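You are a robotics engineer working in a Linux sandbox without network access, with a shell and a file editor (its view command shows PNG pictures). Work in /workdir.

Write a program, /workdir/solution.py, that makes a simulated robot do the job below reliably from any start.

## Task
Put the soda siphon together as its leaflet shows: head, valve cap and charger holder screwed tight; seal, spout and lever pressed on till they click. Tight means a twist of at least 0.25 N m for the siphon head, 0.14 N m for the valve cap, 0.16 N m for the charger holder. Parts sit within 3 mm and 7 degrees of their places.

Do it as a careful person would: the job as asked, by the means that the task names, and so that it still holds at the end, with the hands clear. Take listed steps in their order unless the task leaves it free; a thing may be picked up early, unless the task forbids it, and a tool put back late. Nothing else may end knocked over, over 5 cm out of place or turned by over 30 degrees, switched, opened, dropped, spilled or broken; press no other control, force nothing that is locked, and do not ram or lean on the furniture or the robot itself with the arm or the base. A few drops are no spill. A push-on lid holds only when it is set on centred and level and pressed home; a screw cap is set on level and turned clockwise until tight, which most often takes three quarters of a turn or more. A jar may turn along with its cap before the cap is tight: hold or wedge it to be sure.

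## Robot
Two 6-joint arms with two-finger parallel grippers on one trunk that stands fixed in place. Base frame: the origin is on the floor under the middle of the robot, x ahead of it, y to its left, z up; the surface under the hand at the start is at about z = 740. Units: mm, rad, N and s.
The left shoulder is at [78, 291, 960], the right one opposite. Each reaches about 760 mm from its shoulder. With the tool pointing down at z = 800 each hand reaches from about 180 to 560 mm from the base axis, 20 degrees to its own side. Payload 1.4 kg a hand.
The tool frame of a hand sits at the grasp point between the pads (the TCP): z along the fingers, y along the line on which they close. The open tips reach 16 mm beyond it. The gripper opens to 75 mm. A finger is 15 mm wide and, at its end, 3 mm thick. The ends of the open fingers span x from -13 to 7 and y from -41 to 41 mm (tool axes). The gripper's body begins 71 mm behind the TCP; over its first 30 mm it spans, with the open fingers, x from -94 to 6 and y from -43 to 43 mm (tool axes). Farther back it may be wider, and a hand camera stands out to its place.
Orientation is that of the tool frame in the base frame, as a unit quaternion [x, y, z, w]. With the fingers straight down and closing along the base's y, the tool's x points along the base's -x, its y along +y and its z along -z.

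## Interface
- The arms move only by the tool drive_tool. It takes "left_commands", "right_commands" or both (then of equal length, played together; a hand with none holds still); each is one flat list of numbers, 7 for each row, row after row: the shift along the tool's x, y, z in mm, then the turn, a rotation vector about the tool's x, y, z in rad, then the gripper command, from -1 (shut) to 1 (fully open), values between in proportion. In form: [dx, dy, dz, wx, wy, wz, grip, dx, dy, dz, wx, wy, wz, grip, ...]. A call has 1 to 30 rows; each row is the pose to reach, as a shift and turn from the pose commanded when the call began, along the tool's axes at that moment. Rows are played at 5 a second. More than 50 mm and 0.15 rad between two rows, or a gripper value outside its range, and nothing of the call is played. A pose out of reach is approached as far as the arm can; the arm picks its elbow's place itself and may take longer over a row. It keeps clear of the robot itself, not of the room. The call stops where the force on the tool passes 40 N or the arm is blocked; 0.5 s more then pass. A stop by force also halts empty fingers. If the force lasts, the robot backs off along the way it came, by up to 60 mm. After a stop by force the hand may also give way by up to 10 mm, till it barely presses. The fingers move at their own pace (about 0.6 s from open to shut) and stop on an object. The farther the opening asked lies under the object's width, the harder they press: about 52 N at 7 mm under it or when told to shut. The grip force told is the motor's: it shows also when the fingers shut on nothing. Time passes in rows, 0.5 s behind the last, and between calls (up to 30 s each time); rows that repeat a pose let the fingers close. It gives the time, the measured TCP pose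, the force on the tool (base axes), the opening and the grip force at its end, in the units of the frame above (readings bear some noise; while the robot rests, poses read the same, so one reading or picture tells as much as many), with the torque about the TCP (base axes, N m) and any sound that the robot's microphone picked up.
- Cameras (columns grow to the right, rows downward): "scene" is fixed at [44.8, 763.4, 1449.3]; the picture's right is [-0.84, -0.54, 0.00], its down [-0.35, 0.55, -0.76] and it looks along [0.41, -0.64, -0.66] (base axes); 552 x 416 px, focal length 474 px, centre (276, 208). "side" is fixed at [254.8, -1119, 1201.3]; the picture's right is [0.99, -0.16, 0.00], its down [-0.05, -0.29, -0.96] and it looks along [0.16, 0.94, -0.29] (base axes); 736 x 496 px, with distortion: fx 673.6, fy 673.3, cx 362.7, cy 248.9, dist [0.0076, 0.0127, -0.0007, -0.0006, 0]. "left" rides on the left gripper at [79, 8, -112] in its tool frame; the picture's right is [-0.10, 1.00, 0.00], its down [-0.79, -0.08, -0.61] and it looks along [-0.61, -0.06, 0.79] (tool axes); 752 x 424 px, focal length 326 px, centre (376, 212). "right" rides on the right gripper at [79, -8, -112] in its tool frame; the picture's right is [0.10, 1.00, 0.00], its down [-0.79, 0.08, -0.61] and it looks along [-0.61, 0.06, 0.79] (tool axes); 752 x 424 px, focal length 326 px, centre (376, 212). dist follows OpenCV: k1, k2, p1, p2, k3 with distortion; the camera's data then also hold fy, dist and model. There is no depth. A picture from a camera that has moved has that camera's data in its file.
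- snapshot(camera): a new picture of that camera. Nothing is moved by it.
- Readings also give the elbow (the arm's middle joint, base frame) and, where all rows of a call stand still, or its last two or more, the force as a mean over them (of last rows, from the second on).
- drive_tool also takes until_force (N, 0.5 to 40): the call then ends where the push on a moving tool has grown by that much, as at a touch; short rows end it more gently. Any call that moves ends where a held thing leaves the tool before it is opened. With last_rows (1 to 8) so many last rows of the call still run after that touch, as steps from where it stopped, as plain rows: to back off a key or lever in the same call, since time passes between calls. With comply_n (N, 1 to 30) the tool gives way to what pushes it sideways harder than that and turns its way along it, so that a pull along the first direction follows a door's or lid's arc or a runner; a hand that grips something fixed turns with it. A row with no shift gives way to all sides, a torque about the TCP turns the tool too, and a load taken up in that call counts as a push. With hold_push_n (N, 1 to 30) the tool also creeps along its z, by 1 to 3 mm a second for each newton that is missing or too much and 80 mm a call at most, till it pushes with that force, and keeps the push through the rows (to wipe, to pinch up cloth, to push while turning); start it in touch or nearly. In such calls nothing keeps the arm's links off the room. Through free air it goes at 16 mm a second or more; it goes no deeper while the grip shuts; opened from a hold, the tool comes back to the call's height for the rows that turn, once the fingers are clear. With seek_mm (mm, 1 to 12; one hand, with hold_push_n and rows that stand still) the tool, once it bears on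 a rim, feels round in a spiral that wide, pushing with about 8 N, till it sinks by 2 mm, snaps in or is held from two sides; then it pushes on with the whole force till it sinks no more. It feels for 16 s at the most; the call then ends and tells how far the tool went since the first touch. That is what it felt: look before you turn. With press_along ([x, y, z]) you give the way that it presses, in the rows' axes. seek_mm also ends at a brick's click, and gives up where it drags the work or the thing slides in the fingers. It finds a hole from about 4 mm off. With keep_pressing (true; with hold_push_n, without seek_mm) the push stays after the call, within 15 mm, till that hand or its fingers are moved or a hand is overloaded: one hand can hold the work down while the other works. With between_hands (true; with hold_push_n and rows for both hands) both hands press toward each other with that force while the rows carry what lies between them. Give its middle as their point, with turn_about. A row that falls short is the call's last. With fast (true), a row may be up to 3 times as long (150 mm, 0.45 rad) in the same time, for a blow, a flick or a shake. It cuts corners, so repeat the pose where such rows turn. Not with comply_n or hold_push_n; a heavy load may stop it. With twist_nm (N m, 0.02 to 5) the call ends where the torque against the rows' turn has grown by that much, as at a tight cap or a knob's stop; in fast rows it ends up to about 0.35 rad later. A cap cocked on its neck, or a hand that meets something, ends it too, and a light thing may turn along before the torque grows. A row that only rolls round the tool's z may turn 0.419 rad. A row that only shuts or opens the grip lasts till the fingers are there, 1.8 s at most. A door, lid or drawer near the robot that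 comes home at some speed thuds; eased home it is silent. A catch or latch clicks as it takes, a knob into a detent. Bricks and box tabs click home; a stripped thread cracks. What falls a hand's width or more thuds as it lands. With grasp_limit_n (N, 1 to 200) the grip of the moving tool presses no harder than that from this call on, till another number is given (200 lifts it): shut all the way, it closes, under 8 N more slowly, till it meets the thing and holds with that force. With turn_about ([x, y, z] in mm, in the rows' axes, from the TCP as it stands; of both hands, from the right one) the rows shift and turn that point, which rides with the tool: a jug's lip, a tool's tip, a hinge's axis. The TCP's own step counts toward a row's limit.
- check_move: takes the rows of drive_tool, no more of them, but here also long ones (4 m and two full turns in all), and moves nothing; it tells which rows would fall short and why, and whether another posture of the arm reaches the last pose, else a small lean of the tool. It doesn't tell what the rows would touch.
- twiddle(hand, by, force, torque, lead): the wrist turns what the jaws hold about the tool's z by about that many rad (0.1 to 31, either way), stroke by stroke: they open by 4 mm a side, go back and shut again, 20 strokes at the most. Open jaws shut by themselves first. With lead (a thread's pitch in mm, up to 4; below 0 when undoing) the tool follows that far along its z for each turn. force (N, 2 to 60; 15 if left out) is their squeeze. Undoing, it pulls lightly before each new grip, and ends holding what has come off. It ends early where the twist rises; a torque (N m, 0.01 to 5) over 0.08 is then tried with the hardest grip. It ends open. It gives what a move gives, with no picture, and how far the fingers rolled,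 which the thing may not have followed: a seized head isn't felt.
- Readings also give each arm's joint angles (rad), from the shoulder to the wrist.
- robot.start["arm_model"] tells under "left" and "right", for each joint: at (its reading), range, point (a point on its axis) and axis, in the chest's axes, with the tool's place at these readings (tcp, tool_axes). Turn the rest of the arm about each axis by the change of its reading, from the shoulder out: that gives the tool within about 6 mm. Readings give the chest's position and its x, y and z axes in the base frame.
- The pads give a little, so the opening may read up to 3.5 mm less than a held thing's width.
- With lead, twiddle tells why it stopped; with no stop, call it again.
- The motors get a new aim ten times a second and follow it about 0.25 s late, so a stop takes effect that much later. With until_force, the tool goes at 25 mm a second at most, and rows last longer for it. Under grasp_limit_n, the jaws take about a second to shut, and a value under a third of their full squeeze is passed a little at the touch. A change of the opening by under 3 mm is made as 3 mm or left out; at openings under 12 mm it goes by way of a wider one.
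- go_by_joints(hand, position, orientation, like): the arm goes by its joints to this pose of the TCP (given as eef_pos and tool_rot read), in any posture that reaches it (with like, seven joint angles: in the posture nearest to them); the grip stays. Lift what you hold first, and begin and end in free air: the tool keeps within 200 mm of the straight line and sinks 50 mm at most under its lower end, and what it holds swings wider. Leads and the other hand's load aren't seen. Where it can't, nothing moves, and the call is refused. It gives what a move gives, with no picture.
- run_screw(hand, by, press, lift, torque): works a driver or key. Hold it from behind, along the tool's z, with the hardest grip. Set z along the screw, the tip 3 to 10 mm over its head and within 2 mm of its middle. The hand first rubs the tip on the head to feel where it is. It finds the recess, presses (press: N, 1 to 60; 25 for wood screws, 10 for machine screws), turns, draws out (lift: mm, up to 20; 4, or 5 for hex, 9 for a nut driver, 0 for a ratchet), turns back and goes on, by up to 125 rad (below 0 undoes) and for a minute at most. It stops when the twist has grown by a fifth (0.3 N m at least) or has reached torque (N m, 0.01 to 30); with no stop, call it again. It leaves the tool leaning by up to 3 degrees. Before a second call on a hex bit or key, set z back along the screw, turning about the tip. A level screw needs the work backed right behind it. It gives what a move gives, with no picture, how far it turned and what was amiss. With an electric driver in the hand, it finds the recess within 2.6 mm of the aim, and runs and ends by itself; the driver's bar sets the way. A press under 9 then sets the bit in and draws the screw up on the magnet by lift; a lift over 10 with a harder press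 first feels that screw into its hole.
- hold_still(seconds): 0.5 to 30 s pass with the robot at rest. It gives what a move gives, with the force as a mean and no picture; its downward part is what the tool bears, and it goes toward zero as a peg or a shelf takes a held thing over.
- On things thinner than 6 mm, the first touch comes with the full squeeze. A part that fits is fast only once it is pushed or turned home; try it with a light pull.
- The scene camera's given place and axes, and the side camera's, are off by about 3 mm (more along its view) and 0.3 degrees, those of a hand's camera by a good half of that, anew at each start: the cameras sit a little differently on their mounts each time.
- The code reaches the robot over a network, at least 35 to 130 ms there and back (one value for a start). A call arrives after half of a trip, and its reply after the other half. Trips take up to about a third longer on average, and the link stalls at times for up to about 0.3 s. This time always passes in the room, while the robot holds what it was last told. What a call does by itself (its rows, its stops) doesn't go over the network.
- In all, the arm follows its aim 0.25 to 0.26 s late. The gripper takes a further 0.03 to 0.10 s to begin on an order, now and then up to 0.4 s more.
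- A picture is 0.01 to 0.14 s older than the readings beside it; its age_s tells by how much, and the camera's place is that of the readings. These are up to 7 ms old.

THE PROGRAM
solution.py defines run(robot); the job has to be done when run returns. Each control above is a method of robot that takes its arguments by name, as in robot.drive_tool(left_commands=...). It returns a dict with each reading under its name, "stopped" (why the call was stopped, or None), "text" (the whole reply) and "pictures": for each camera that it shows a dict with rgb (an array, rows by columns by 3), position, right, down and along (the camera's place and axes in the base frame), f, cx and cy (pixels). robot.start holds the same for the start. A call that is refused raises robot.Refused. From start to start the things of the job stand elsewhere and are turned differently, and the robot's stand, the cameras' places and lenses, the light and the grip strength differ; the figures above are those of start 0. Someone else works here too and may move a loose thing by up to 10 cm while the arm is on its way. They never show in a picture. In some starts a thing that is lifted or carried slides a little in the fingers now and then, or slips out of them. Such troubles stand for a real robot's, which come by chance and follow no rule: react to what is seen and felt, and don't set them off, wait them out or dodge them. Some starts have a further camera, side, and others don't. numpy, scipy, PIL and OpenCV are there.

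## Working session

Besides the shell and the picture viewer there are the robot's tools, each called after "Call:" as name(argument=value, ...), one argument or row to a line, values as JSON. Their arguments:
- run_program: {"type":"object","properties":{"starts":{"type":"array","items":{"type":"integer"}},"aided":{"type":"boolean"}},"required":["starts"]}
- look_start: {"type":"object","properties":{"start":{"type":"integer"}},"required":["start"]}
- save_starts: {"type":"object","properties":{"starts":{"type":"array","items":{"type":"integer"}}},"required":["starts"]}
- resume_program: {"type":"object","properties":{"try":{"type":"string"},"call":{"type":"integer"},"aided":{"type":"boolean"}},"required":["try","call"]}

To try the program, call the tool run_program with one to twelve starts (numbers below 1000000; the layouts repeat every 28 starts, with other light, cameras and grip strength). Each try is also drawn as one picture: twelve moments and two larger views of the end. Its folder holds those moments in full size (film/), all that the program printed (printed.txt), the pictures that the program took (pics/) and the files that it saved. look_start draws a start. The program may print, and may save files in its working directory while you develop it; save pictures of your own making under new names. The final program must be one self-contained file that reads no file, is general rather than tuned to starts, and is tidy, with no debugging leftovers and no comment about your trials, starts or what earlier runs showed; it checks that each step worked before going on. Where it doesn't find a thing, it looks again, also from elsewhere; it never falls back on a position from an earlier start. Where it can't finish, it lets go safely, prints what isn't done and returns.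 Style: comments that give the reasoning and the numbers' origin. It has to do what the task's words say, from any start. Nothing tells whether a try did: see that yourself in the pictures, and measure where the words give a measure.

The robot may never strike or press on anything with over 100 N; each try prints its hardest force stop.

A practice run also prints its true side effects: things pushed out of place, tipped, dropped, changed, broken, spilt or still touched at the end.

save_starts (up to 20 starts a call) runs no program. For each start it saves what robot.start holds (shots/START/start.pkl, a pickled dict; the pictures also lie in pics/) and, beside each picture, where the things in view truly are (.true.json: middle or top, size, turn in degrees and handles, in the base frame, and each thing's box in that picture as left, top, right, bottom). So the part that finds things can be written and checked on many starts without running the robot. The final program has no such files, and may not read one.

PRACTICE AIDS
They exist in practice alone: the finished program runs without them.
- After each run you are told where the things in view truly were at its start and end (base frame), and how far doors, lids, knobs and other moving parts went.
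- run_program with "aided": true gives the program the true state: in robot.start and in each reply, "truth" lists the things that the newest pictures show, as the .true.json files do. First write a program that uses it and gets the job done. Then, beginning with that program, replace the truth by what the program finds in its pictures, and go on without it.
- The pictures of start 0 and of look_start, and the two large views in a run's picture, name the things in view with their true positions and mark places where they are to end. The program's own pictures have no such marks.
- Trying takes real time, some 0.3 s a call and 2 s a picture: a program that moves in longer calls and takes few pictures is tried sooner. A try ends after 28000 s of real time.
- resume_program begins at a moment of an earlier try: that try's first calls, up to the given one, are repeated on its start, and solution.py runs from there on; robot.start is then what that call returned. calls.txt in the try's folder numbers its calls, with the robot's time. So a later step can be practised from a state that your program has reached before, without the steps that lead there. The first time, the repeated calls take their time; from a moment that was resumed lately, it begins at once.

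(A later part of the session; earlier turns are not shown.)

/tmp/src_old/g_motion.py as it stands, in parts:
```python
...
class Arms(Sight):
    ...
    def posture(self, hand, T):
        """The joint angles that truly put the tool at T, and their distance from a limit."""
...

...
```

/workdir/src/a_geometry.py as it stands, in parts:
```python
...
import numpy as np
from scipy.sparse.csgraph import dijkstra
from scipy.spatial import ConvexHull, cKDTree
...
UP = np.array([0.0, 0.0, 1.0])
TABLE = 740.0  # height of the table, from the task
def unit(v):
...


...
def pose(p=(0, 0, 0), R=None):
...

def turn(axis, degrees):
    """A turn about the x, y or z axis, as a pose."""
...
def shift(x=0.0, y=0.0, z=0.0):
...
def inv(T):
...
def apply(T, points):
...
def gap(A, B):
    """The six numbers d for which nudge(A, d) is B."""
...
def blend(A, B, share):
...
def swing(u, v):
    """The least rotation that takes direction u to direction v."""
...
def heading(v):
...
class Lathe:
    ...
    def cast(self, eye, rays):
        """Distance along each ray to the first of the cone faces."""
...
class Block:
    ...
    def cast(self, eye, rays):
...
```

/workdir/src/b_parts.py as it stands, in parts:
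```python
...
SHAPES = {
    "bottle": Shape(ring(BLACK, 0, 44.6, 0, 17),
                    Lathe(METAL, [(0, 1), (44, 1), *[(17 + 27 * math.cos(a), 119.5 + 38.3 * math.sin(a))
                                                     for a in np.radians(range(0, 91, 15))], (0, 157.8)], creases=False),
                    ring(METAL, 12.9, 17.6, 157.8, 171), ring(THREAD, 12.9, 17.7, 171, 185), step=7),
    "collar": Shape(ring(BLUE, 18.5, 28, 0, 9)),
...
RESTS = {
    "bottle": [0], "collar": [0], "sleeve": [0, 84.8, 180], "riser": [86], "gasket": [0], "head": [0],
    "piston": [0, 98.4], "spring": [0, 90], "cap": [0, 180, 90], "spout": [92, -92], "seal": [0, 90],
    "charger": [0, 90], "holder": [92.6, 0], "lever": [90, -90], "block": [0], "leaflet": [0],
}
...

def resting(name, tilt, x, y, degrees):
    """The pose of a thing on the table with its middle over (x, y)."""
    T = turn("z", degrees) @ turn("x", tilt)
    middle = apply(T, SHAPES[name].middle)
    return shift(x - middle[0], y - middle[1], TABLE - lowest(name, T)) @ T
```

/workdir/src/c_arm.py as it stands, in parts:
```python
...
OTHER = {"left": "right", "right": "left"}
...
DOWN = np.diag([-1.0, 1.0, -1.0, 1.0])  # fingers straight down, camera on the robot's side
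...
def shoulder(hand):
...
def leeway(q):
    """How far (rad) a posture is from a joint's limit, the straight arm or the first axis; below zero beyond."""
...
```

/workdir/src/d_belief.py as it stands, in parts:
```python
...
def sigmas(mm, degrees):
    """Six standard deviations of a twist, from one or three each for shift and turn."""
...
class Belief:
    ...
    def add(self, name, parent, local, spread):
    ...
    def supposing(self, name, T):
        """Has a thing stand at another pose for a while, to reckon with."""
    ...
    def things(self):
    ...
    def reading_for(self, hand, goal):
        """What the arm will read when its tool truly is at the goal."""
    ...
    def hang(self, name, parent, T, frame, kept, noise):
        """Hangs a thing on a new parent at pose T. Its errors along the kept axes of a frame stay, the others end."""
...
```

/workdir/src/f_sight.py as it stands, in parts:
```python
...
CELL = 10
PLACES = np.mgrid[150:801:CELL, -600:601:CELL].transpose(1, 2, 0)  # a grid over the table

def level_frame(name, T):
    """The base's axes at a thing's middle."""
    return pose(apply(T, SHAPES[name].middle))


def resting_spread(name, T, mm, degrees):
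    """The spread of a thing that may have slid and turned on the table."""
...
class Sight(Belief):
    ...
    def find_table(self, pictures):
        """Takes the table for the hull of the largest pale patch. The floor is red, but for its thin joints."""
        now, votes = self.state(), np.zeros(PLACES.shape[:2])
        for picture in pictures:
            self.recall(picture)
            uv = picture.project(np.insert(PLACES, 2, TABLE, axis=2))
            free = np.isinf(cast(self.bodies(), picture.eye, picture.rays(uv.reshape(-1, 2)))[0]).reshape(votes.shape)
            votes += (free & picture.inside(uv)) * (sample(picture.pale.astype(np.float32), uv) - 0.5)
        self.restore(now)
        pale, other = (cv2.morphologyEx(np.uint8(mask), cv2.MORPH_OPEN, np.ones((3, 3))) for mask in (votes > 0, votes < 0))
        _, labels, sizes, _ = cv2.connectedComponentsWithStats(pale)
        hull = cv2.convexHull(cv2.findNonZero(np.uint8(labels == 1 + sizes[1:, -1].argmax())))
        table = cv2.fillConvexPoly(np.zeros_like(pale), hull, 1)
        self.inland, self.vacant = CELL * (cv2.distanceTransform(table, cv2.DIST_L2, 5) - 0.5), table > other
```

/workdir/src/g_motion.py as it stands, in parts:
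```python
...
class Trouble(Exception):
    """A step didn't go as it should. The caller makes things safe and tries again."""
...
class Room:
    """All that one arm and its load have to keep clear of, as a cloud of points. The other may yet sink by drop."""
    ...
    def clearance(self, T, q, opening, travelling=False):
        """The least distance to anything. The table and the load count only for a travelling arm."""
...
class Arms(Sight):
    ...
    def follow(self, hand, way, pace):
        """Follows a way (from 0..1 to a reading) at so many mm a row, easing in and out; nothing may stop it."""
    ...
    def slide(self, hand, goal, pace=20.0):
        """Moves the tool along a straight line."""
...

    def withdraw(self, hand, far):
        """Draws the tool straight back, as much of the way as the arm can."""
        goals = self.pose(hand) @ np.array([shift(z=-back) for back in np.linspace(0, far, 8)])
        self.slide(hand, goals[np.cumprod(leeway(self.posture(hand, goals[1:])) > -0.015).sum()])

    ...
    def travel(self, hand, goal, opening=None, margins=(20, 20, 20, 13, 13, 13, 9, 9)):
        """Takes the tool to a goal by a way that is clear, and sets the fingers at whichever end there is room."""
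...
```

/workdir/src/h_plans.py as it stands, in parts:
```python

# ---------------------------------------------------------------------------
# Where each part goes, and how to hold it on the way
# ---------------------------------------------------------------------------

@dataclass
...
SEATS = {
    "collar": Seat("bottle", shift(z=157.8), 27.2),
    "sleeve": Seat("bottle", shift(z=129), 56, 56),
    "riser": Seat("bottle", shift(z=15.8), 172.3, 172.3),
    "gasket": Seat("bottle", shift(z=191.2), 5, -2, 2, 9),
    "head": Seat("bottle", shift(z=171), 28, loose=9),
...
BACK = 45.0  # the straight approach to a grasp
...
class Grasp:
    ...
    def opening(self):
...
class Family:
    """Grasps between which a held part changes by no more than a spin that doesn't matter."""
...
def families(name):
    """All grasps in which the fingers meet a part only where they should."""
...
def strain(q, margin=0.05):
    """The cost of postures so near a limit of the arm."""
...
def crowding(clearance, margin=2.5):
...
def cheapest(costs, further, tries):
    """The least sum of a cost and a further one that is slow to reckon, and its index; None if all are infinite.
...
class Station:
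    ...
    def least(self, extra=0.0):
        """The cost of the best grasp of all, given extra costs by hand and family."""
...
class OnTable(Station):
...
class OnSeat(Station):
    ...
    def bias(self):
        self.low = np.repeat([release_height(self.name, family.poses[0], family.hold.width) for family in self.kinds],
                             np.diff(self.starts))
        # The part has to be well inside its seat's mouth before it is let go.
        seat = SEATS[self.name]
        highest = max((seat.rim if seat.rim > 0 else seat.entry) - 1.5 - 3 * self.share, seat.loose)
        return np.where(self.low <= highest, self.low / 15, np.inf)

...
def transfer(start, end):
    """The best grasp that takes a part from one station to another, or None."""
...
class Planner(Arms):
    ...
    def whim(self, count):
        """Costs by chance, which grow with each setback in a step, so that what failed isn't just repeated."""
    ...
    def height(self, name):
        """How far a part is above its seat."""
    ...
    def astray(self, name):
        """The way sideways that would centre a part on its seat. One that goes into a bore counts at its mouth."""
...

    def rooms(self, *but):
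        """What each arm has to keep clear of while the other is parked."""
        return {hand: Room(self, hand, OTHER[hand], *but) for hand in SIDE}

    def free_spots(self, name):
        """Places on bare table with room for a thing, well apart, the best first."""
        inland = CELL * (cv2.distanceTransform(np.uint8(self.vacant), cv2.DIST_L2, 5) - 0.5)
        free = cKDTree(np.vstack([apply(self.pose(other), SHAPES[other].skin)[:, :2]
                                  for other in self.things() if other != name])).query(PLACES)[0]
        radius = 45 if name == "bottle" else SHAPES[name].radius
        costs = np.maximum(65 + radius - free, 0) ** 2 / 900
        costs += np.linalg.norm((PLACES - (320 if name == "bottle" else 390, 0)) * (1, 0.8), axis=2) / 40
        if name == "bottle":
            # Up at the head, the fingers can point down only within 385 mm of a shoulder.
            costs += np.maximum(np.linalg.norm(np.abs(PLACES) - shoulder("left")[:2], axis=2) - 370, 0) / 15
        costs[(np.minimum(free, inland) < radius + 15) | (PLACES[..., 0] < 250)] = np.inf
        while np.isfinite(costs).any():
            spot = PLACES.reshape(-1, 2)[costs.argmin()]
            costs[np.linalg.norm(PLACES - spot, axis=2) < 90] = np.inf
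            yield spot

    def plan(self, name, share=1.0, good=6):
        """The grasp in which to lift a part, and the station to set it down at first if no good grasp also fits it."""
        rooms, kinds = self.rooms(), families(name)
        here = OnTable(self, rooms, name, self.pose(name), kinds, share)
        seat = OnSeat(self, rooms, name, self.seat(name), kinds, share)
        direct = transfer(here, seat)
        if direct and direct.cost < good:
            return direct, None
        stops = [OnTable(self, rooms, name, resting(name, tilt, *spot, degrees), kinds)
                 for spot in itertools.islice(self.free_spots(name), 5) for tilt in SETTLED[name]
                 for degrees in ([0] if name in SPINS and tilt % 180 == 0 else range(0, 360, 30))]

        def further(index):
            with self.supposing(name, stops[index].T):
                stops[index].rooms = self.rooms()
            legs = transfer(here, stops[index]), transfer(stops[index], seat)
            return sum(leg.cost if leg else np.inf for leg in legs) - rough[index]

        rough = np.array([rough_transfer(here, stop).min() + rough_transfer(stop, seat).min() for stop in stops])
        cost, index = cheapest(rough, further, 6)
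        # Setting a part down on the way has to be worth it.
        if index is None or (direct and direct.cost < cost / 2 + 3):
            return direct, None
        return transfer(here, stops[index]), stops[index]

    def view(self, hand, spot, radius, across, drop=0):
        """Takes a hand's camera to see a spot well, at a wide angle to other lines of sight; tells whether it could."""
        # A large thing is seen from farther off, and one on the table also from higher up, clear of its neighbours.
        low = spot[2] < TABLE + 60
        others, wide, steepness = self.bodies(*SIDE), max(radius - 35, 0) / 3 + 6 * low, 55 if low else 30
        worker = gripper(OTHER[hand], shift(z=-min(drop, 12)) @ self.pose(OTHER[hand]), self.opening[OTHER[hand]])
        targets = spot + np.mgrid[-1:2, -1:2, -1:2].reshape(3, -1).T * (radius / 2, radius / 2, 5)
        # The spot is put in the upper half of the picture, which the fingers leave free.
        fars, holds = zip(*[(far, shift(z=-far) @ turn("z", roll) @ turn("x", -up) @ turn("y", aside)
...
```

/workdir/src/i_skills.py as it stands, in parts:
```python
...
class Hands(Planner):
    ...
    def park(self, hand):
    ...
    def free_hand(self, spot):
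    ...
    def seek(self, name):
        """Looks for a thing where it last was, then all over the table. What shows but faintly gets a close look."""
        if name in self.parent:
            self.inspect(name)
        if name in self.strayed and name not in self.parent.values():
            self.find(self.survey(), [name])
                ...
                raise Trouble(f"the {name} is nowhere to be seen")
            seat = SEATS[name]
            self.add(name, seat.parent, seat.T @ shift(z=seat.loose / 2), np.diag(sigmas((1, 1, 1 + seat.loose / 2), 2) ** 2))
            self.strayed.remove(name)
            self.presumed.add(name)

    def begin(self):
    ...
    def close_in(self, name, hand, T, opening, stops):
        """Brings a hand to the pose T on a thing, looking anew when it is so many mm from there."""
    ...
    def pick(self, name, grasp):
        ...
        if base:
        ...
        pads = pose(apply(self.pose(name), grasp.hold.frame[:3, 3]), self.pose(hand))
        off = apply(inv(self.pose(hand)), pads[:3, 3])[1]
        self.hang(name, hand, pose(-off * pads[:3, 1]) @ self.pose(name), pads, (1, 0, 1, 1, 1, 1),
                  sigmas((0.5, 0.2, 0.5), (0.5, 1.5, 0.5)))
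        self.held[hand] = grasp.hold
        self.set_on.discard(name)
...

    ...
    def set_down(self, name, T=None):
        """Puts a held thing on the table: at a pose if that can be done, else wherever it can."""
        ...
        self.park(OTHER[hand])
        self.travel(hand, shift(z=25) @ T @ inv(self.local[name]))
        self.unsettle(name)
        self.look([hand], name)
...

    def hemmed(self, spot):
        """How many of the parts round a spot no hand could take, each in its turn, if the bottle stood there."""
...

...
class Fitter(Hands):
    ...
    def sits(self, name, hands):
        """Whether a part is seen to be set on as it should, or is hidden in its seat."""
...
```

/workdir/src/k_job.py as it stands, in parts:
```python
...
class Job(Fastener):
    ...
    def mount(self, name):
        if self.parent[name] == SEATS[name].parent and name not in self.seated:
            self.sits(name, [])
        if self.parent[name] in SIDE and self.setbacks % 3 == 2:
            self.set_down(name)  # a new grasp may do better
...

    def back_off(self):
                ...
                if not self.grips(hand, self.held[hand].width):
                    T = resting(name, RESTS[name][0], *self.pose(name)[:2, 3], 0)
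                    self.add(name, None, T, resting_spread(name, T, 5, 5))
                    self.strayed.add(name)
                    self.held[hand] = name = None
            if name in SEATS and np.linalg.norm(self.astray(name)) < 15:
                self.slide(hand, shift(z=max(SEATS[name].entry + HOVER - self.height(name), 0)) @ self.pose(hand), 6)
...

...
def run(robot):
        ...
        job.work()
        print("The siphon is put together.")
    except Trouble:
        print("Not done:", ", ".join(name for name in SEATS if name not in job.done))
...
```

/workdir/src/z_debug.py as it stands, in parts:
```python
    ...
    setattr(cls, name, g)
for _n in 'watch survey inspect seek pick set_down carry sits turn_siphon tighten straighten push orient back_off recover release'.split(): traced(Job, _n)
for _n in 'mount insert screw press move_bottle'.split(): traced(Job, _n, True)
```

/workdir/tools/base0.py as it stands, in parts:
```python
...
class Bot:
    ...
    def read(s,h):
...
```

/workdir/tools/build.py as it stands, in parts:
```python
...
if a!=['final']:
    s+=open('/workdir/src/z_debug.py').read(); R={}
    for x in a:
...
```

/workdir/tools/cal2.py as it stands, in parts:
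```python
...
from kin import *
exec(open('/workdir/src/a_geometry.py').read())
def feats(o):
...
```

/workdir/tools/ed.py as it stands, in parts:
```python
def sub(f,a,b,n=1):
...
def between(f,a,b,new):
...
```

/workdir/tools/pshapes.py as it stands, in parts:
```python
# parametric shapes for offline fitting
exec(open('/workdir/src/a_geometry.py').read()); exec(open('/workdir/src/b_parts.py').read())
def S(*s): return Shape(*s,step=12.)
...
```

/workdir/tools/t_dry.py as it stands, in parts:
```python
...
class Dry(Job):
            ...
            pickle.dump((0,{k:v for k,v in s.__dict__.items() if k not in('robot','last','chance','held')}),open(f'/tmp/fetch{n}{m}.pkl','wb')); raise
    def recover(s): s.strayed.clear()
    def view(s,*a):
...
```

```bash
cd /workdir; export OPENBLAS_NUM_THREADS=1; cat > /tmp/e2.py <<'E'
exec(open('/workdir/tools/ed.py').read())
sub('b_parts.py','''def resting(''','''def highest(name, T):
    return apply(T, SHAPES[name].skin)[:, 2].max()


def resting(''')
sub('h_plans.py','''        highest = max((seat.rim if seat.rim > 0 else seat.entry) - 1.5 - 3 * self.share, seat.loose)
        return np.where(self.low <= highest, self.low / 15, np.inf)''','''        limit = max((seat.rim if seat.rim > 0 else seat.entry) - 1.5 - 3 * self.share, seat.loose)
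        return np.where(self.low <= limit, self.low / 15, np.inf)''')
sub('h_plans.py','''    def plan(self, name, share=1.0, good=6):
        """The grasp in which to lift a part, and the station to set it down at first if no good grasp also fits it."""
        rooms, kinds = self.rooms(), families(name)
        here = OnTable(self, rooms, name, self.pose(name), kinds, share)
''','''    def plan(self, name, share=1.0, roll=0, good=6):
        """The grasp in which to lift a part, and the station to set it down at first if no good grasp also fits it.

        With a roll, the hand comes at the part askew by so many degrees, and the closing pads tilt it to suit.
        """
        rooms, kinds = self.rooms(), families(name)
        askew = [Family(family.hold, family.cost, family.poses @ turn("z", roll)) for family in kinds]
        here = OnTable(self, rooms, name, self.pose(name), askew, share)
''')
sub('h_plans.py','''    def free_spots(self, name):
        """Places on bare table with room for a thing, well apart, the best first."""
        inland = CELL * (cv2.distanceTransform(np.uint8(self.vacant), cv2.DIST_L2, 5) - 0.5)
''','''    def free_spots(self, name):
        """Places on bare table with room for a thing, well apart, the best first."""
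''')
sub('h_plans.py','np.minimum(free, inland) < radius + 15','np.minimum(free, depth_within(self.vacant)) < radius + 15')
sub('f_sight.py','''def level_frame(''','''def depth_within(mask):
    """How far each of the places lies inside a patch of them."""
    return CELL * (cv2.distanceTransform(np.uint8(mask), cv2.DIST_L2, 5) - 0.5)


def level_frame(''')
sub('f_sight.py','CELL * (cv2.distanceTransform(table, cv2.DIST_L2, 5) - 0.5), table > other','depth_within(table), table > other')
sub('h_plans.py','''    def view(self, hand''','''    def low_way(self, hand, goal):
        """Tool poses that take the bottle to a goal low over the table, and round other things where they can.

        It is tall and heavy: should it slip, it stays upright only if it lands flat and from a small height.
        """
        start, places, tops = self.pose(hand), PLACES.reshape(-1, 2), 30.0 * (depth_within(self.vacant) < 45).ravel()
        for name in set(self.things()) - {"bottle"}:
            near = cKDTree(apply(self.pose(name), SHAPES[name].skin)[:, :2]).query(places)[0] < 45 + 15
            tops[near] = np.maximum(tops[near], highest(name, self.pose(name)) - TABLE)
        grid, ends = cKDTree(places), np.array([(T @ self.local["bottle"])[:3, 3] for T in (start, goal)])
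        (first, last), far = grid.query(ends[:, :2])[1], np.linalg.norm(places - shoulder(hand)[:2], axis=1)
        costs = 1 + 4 * (tops > 0) + tops / 8 + np.abs(far - np.clip(far, min(far[[first, last]]), max(far[[first, last]]))) / 8
        steps = grid.sparse_distance_matrix(grid, 1.5 * CELL).multiply(costs)
        path, before = [first], dijkstra(steps, indices=last, return_predecessors=True)[1]
        while path[-1] != last:
            path.append(before[path[-1]])
        # It rises before it comes to a thing, and the grid's corners are rounded.
        feet = np.c_[places[path], TABLE + 20 + maximum_filter1d(tops[path], 5)]
        feet = np.vstack([ends[0], uniform_filter1d(feet, 5, axis=0, mode="nearest"), ends[1]])
        poses = [pose(foot, blend(start, goal, k / (len(feet) - 1)) @ self.local["bottle"]) @ inv(self.local["bottle"])
                 for k, foot in enumerate(feet)]
        room, postures = Room(self, hand), self.posture(hand, np.array(poses))
        clear = all(room.clearance(T, q, self.opening[hand]) > 5 for T, q in zip(poses, postures))
        return poses if clear and leeway(postures).min() > 0 else None

    def view(self, hand''')
sub('a_geometry.py','from scipy.sparse.csgraph','from scipy.ndimage import maximum_filter1d, uniform_filter1d\nfrom scipy.sparse.csgraph')
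sub('g_motion.py','''    def withdraw(self''','''    def thread(self, hand, poses, pace):
        """Moves the tool through poses that lie close together."""
        marks = np.cumsum([0] + [np.linalg.norm(gap(a, b)[:3]) + 0.1 for a, b in zip(poses, poses[1:])])

        def way(share):
            index, rest = divmod(min(np.interp(share, marks / marks[-1], range(len(poses))), len(poses) - 1.001), 1)
            return self.reading_for(hand, blend(poses[int(index)], poses[int(index) + 1], rest))

        self.follow(hand, way, pace)

    def withdraw(self''')
sub('i_skills.py','''        self.travel(hand, shift(z=25) @ T @ inv(self.local[name]))
''','''        above = shift(z=25) @ T @ inv(self.local[name])
        if name == "bottle" and (poses := self.low_way(hand, above)):
            self.thread(hand, poses, 22)
        else:
            self.travel(hand, above)
''')
between('i_skills.py','    def hemmed(','\n\n# ---------------------------------------------------------------------------\n# Fitting','''    def hemming(self, spot):
        """The cost of the parts that would be hard to take, each in its turn, if the siphon were built at a spot."""
        cost = 0
        with contextlib.ExitStack() as stack:
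            stack.enter_context(self.supposing("bottle", shift(*spot, TABLE)))
            for name in SEATS:
                cost += np.clip(OnTable(self, self.rooms(), name, self.pose(name), families(name)).least() - 6, 0, 15)
                stack.enter_context(self.supposing(name, self.seat(name)))
        return cost

    def move_bottle(self):
        """Stands the bottle where both arms can work on it, and it is in the way of as little as may be."""
        if self.parent["bottle"]:
            return self.set_down("bottle")
        rooms, kinds, spots = self.rooms(), families("bottle"), list(itertools.islice(self.free_spots("bottle"), 6))
        here, *stations = [OnTable(self, rooms, "bottle", T, kinds)
                           for T in [self.pose("bottle")] + [shift(*spot, TABLE) for spot in spots]]
        stays = [math.dist(spot, here.T[:2, 3]) < 25 for spot in spots]
        _, index = cheapest(2 * np.arange(len(spots)), lambda k: (
            self.hemming(spots[k]) if stays[k] or transfer(here, stations[k]) else np.inf), 6)
        if index is not None and not stays[index]:
            self.pick("bottle", transfer(here, stations[index]))
            self.set_down("bottle", stations[index].T)

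    def draw_in(self, name):
        """Draws a low part 50 mm towards the nearer shoulder, with the shut fingertips on its middle or in its hole.

        With the camera rolled to the side, they reach some 40 mm farther than any grasp.
        """
        over = apply(self.pose(name), SHAPES[name].middle) + 50 * UP
        hand, sunk = self.free_hand(over), SHAPES[name].cast(self.pose(name), over, -UP[None])[0][0]
        way, tip = 50 * unit((shoulder(hand) - over) * (1, 1, 0)), (*over[:2], max(over[2] - sunk, TABLE + 5))
        poses = np.array([pose(tip) @ turn("z", heading(-way) + yaw) @ turn("y", -lean) @ DOWN @ turn("z", roll) @ shift(z=-16)
                          for yaw in (-20, 0, 20) for lean in range(30, 61, 5) for roll in (-90, -70, 70, 90)])
        ways = np.array([poses @ shift(z=-BACK), poses, pose(way) @ poses])
        room, postures = Room(self, hand, name, OTHER[hand]), self.posture(hand, ways)
        _, index = cheapest(strain(postures).max(axis=0) + self.whim(len(poses)), lambda k: crowding(min(
            room.clearance(T, q, 1) for T, q in zip(ways[:, k], postures[:, k]))), 20)
        if index is None:
            raise Trouble(f"the {name} is out of reach")
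        self.park(OTHER[hand])
        self.travel(hand, ways[0, index], 1)
        self.close_in(name, hand, inv(self.pose(name)) @ poses[index], 1, (BACK, 18))
        self.slide(hand, pose(way) @ self.pose(hand), 5)
        self.slide(hand, shift(z=25) @ self.pose(hand))
        self.local[name] = pose(way) @ self.local[name]
        self.seek(name)

    def fetch(self, name):
        """Takes a part in hand so that it can be fitted, by way of the table if need be."""
        for good in (6, 12, 99):
            tall = highest(name, self.pose(name)) > TABLE + 40
            plans = (self.plan(name, *way, good) for way in [(1, 0), (0.45, 0)] + [(0.45, 25), (0.45, -25)] * tall)
            grasp, stop = next((plan for plan in plans if plan[0]), (None, None))
            if grasp:
                self.pick(name, grasp)
                if stop is None:
                    return
                self.set_down(name, stop.T)
            elif self.setbacks and not tall:
                self.draw_in(name)
            else:
                self.strayed.add(name)  # it may not lie quite as it seemed to
                raise Trouble(f"there is no way to take the {name}")
        raise Trouble(f"the {name} doesn't come to lie as it should")
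''')
sub('i_skills.py','''        off = apply(inv(self.pose(hand)), pads[:3, 3])[1]
        self.hang(name, hand, pose(-off * pads[:3, 1]) @ self.pose(name), pads, (1, 0, 1, 1, 1, 1),
                  sigmas((0.5, 0.2, 0.5), (0.5, 1.5, 0.5)))
''','''        T, off = inv(pads) @ self.pose(name), apply(inv(self.pose(hand)), pads[:3, 3])[1]
        axis, spread = (T @ grasp.hold.frame)[:3, 2], sigmas((0.5, 0.2, 0.5), (0.5, 1.5, 0.5))
        if abs(axis[1]) > 0.14:
            T, spread = pose(R=swing(axis, axis * (1, 0, 1))) @ T, 4 * spread
        self.hang(name, hand, pads @ shift(y=-off) @ T, pads, (1, 0, 1, 1, 1, 1), spread)
''')
sub('i_skills.py','''            seat = SEATS[name]
            self.add(name, seat.parent, seat.T @ shift(z=seat.loose / 2), np.diag(sigmas((1, 1, 1 + seat.loose / 2), 2) ** 2))
            self.strayed.remove(name)
            self.presumed.add(name)
''','''            self.expect(name, 1)
            self.strayed.remove(name)
            self.presumed.add(name)

    def expect(self, name, doubt):
        """Takes a part to be on its seat, for want of better knowledge."""
        seat = SEATS[name]
        spread = sigmas((1, 1, 1 + seat.loose / 2), 2) * doubt
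        self.add(name, seat.parent, seat.T @ shift(z=seat.loose / 2), np.diag(spread ** 2))
        self.set_on.add(name)

    def lose(self, name):
        """Notes that a part has left the fingers: into its seat if it was over that, else somewhere on the table."""
        self.held[self.parent[name]] = None
        if self.over_seat(name):
            self.expect(name, 2.5)
        else:
            T = resting(name, RESTS[name][0], *self.pose(name)[:2, 3], 0)
            self.add(name, None, T, resting_spread(name, T, 5, 5))
            self.strayed.add(name)
''')
sub('h_plans.py','''    def rooms(self, *but):''','''    def over_seat(self, name):
        return name in SEATS and np.linalg.norm(self.astray(name)) < 15

    def rooms(self, *but):''')
sub('k_job.py','''                    T = resting(name, RESTS[name][0], *self.pose(name)[:2, 3], 0)
                    self.add(name, None, T, resting_spread(name, T, 5, 5))
                    self.strayed.add(name)
                    self.held[hand] = name = None
            if name in SEATS and np.linalg.norm(self.astray(name)) < 15:''','''                    self.lose(name)
                    name = None
            if self.over_seat(name):''')
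sub('k_job.py','''            self.sits(name, [])
''','''            if not self.sits(name, []) and name in self.strayed:
                raise Trouble(f"the {name} isn't on its seat")
''')
sub('k_job.py','''        print("The siphon is put together.")
''','''        print("The siphon is put together.", *[f"The {name} was put in, but not seen in place." for name in job.presumed])
''')
sub('z_debug.py',"'watch survey","'draw_in watch survey")
sub('/workdir/tools/t_dry.py',"    def recover(s)","""    def seek(s,m): s.strayed.discard(m)
    def draw_in(s,m): s.out.append('DRAW'); super().draw_in(m)
    def low_way(s,h,g):
        p=super().low_way(h,g); s.out.append('low '+(str([int((T@s.local['bottle'])[2,3]-TABLE) for T in p[::3]]).replace(' ','') if p else 'NONE')); return p
    def recover(s)""")
E
python /tmp/e2.py; (timeout 560 python tools/t_dry.py 0 1 3 > /tmp/d1.txt 2>&1 &); timeout 560 python tools/t_dry.py 0 23 6 2>&1 | tail -30; sleep 20; cat /tmp/d1.txt | tail -30
```

```text
  File "/workdir/src/k_job.py", line 94, in attempt
    return step(*args)
  File "/workdir/src/k_job.py", line 46, in mount
    self.fetch(name)
    ~~~~~~~~~~^^^^^^
  File "/workdir/tools/t_dry.py", line 40, in fetch
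    try: super().fetch(m)
         ~~~~~~~~~~~~~^^^
  File "/workdir/src/i_skills.py", line 292, in fetch
    plans = (self.plan(name, *way, good) for way in [(1, 0), (0.45, 0)] + [(0.45, 25), (0.45, -25)] * tall)
                                                                          ~~~~~~~~~~~~~~~~~~~~~~~~~~^~~~~~
TypeError: can't multiply sequence by non-int of type 'numpy.bool'
23 bot l1.0/20 | low [25,20,20,20,20,20,20,20,20,25]>[390. 380.] cpu 11 robot 25 calls 17
Traceback (most recent call last):
  File "/workdir/tools/t_dry.py", line 76, in <module>
    w.attempt(w.mount,m)
    ~~~~~~~~~^^^^^^^^^^^
  File "/workdir/src/k_job.py", line 94, in attempt
    return step(*args)
  File "/workdir/src/k_job.py", line 46, in mount
    self.fetch(name)
    ~~~~~~~~~~^^^^^^
  File "/workdir/tools/t_dry.py", line 40, in fetch
    try: super().fetch(m)
         ~~~~~~~~~~~~~^^^
  File "/workdir/src/i_skills.py", line 292, in fetch
    plans = (self.plan(name, *way, good) for way in [(1, 0), (0.45, 0)] + [(0.45, 25), (0.45, -25)] * tall)
                                                                          ~~~~~~~~~~~~~~~~~~~~~~~~~~^~~~~~
TypeError: can't multiply sequence by non-int of type 'numpy.bool'
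6 bot l2.2/50 | low [25,20,21,27,29,29,29,25,20,45,84,53,32,32,32,25,24]>[ 340. -120.] cpu 2 robot 30 calls 18
  File "/workdir/src/k_job.py", line 94, in attempt
    return step(*args)
  File "/workdir/src/k_job.py", line 46, in mount
    self.fetch(name)
    ~~~~~~~~~~^^^^^^
  File "/workdir/tools/t_dry.py", line 40, in fetch
    try: super().fetch(m)
         ~~~~~~~~~~~~~^^^
  File "/workdir/src/i_skills.py", line 292, in fetch
    plans = (self.plan(name, *way, good) for way in [(1, 0), (0.45, 0)] + [(0.45, 25), (0.45, -25)] * tall)
                                                                          ~~~~~~~~~~~~~~~~~~~~~~~~~~^~~~~~
TypeError: can't multiply sequence by non-int of type 'numpy.bool'
1 bot r1.7/40 | low NONE>[350. -40.] cpu 9 robot 27 calls 19
Traceback (most recent call last):
  File "/workdir/tools/t_dry.py", line 76, in <module>
    w.attempt(w.mount,m)
    ~~~~~~~~~^^^^^^^^^^^
  File "/workdir/src/k_job.py", line 94, in attempt
    return step(*args)
  File "/workdir/src/k_job.py", line 46, in mount
    self.fetch(name)
    ~~~~~~~~~~^^^^^^
  File "/workdir/tools/t_dry.py", line 40, in fetch
    try: super().fetch(m)
         ~~~~~~~~~~~~~^^^
  File "/workdir/src/i_skills.py", line 292, in fetch
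    plans = (self.plan(name, *way, good) for way in [(1, 0), (0.45, 0)] + [(0.45, 25), (0.45, -25)] * tall)
                                                                          ~~~~~~~~~~~~~~~~~~~~~~~~~~^~~~~~
TypeError: can't multiply sequence by non-int of type 'numpy.bool'
3 bot l1.5/30 | low [25,20,20,20,20,20,26,35,35,36,39,40,40,40,35,23]>[300. -80.] cpu 2 robot 32 calls 19
```

```bash
cd /workdir && ls && wc -l src/* && sed -n 255,330p src/i_skills.py
```

```text
pics
runs
shots
solution.py
src
start0
tools
view
   288 src/a_geometry.py
    92 src/b_parts.py
   149 src/c_arm.py
   143 src/d_belief.py
   222 src/e_pictures.py
   328 src/f_sight.py
   247 src/g_motion.py
   374 src/h_plans.py
   454 src/i_skills.py
   203 src/j_fasten.py
   126 src/k_job.py
    93 src/z_debug.py
  2719 total
        here, *stations = [OnTable(self, rooms, "bottle", T, kinds)
                           for T in [self.pose("bottle")] + [shift(*spot, TABLE) for spot in spots]]
        stays = [math.dist(spot, here.T[:2, 3]) < 25 for spot in spots]
        _, index = cheapest(2 * np.arange(len(spots)), lambda k: (
            self.hemming(spots[k]) if stays[k] or transfer(here, stations[k]) else np.inf), 6)
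        if index is not None and not stays[index]:
            self.pick("bottle", transfer(here, stations[index]))
            self.set_down("bottle", stations[index].T)

    def draw_in(self, name):
        """Draws a low part 50 mm towards the nearer shoulder, with the shut fingertips on its middle or in its hole.

        With the camera rolled to the side, they reach some 40 mm farther than any grasp.
        """
        over = apply(self.pose(name), SHAPES[name].middle) + 50 * UP
        hand, sunk = self.free_hand(over), SHAPES[name].cast(self.pose(name), over, -UP[None])[0][0]
        way, tip = 50 * unit((shoulder(hand) - over) * (1, 1, 0)), (*over[:2], max(over[2] - sunk, TABLE + 5))
        poses = np.array([pose(tip) @ turn("z", heading(-way) + yaw) @ turn("y", -lean) @ DOWN @ turn("z", roll) @ shift(z=-16)
                          for yaw in (-20, 0, 20) for lean in range(30, 61, 5) for roll in (-90, -70, 70, 90)])
        ways = np.array([poses @ shift(z=-BACK), poses, pose(way) @ poses])
        room, postures = Room(self, hand, name, OTHER[hand]), self.posture(hand, ways)
        _, index = cheapest(strain(postures).max(axis=0) + self.whim(len(poses)), lambda k: crowding(min(
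            room.clearance(T, q, 1) for T, q in zip(ways[:, k], postures[:, k]))), 20)
        if index is None:
            raise Trouble(f"the {name} is out of reach")
        self.park(OTHER[hand])
        self.travel(hand, ways[0, index], 1)
        self.close_in(name, hand, inv(self.pose(name)) @ poses[index], 1, (BACK, 18))
        self.slide(hand, pose(way) @ self.pose(hand), 5)
        self.slide(hand, shift(z=25) @ self.pose(hand))
        self.local[name] = pose(way) @ self.local[name]
        self.seek(name)

    def fetch(self, name):
        """Takes a part in hand so that it can be fitted, by way of the table if need be."""
        for good in (6, 12, 99):
            tall = highest(name, self.pose(name)) > TABLE + 40
            plans = (self.plan(name, *way, good) for way in [(1, 0), (0.45, 0)] + [(0.45, 25), (0.45, -25)] * tall)
            grasp, stop = next((plan for plan in plans if plan[0]), (None, None))
            if grasp:
                self.pick(name, grasp)
                if stop is None:
                    return
                self.set_down(name, stop.T)
            elif self.setbacks and not tall:
                self.draw_in(name)
            else:
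                self.strayed.add(name)  # it may not lie quite as it seemed to
                raise Trouble(f"there is no way to take the {name}")
        raise Trouble(f"the {name} doesn't come to lie as it should")


# ---------------------------------------------------------------------------
# Fitting the parts
# ---------------------------------------------------------------------------

class Fitter(Hands):
    def __init__(self, robot):
        super().__init__(robot)
        self.seated, self.done = set(), []  # parts that are on their seats, and those that need nothing more

    def tool_for(self, name, height, aside=(0, 0, 0), spun=None):
        """The tool's pose that has the held part above its seat."""
        seat = self.seat(name)
        if name in SPINS:
            seat = seat @ turn("z", heading((inv(seat) @ (self.pose(name) if spun is None else spun))[:3, 0]))
        return pose(aside) @ seat @ shift(z=height) @ inv(self.local[name])

    def watch(self, hand, spot, drop, anew=False):
        """Brings the other hand's camera to see a spot from the side, leaving this hand room to go down."""
        other = OTHER[hand]
        lines = [spot - self.pose(each + " eye")[:3, 3] for each in [hand] + [other, other] * anew]
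        self.view(other, spot, 12, lines, drop)

    def carry(self, name):
        """Takes a held part to just above its entry, with the other hand watching."""
```

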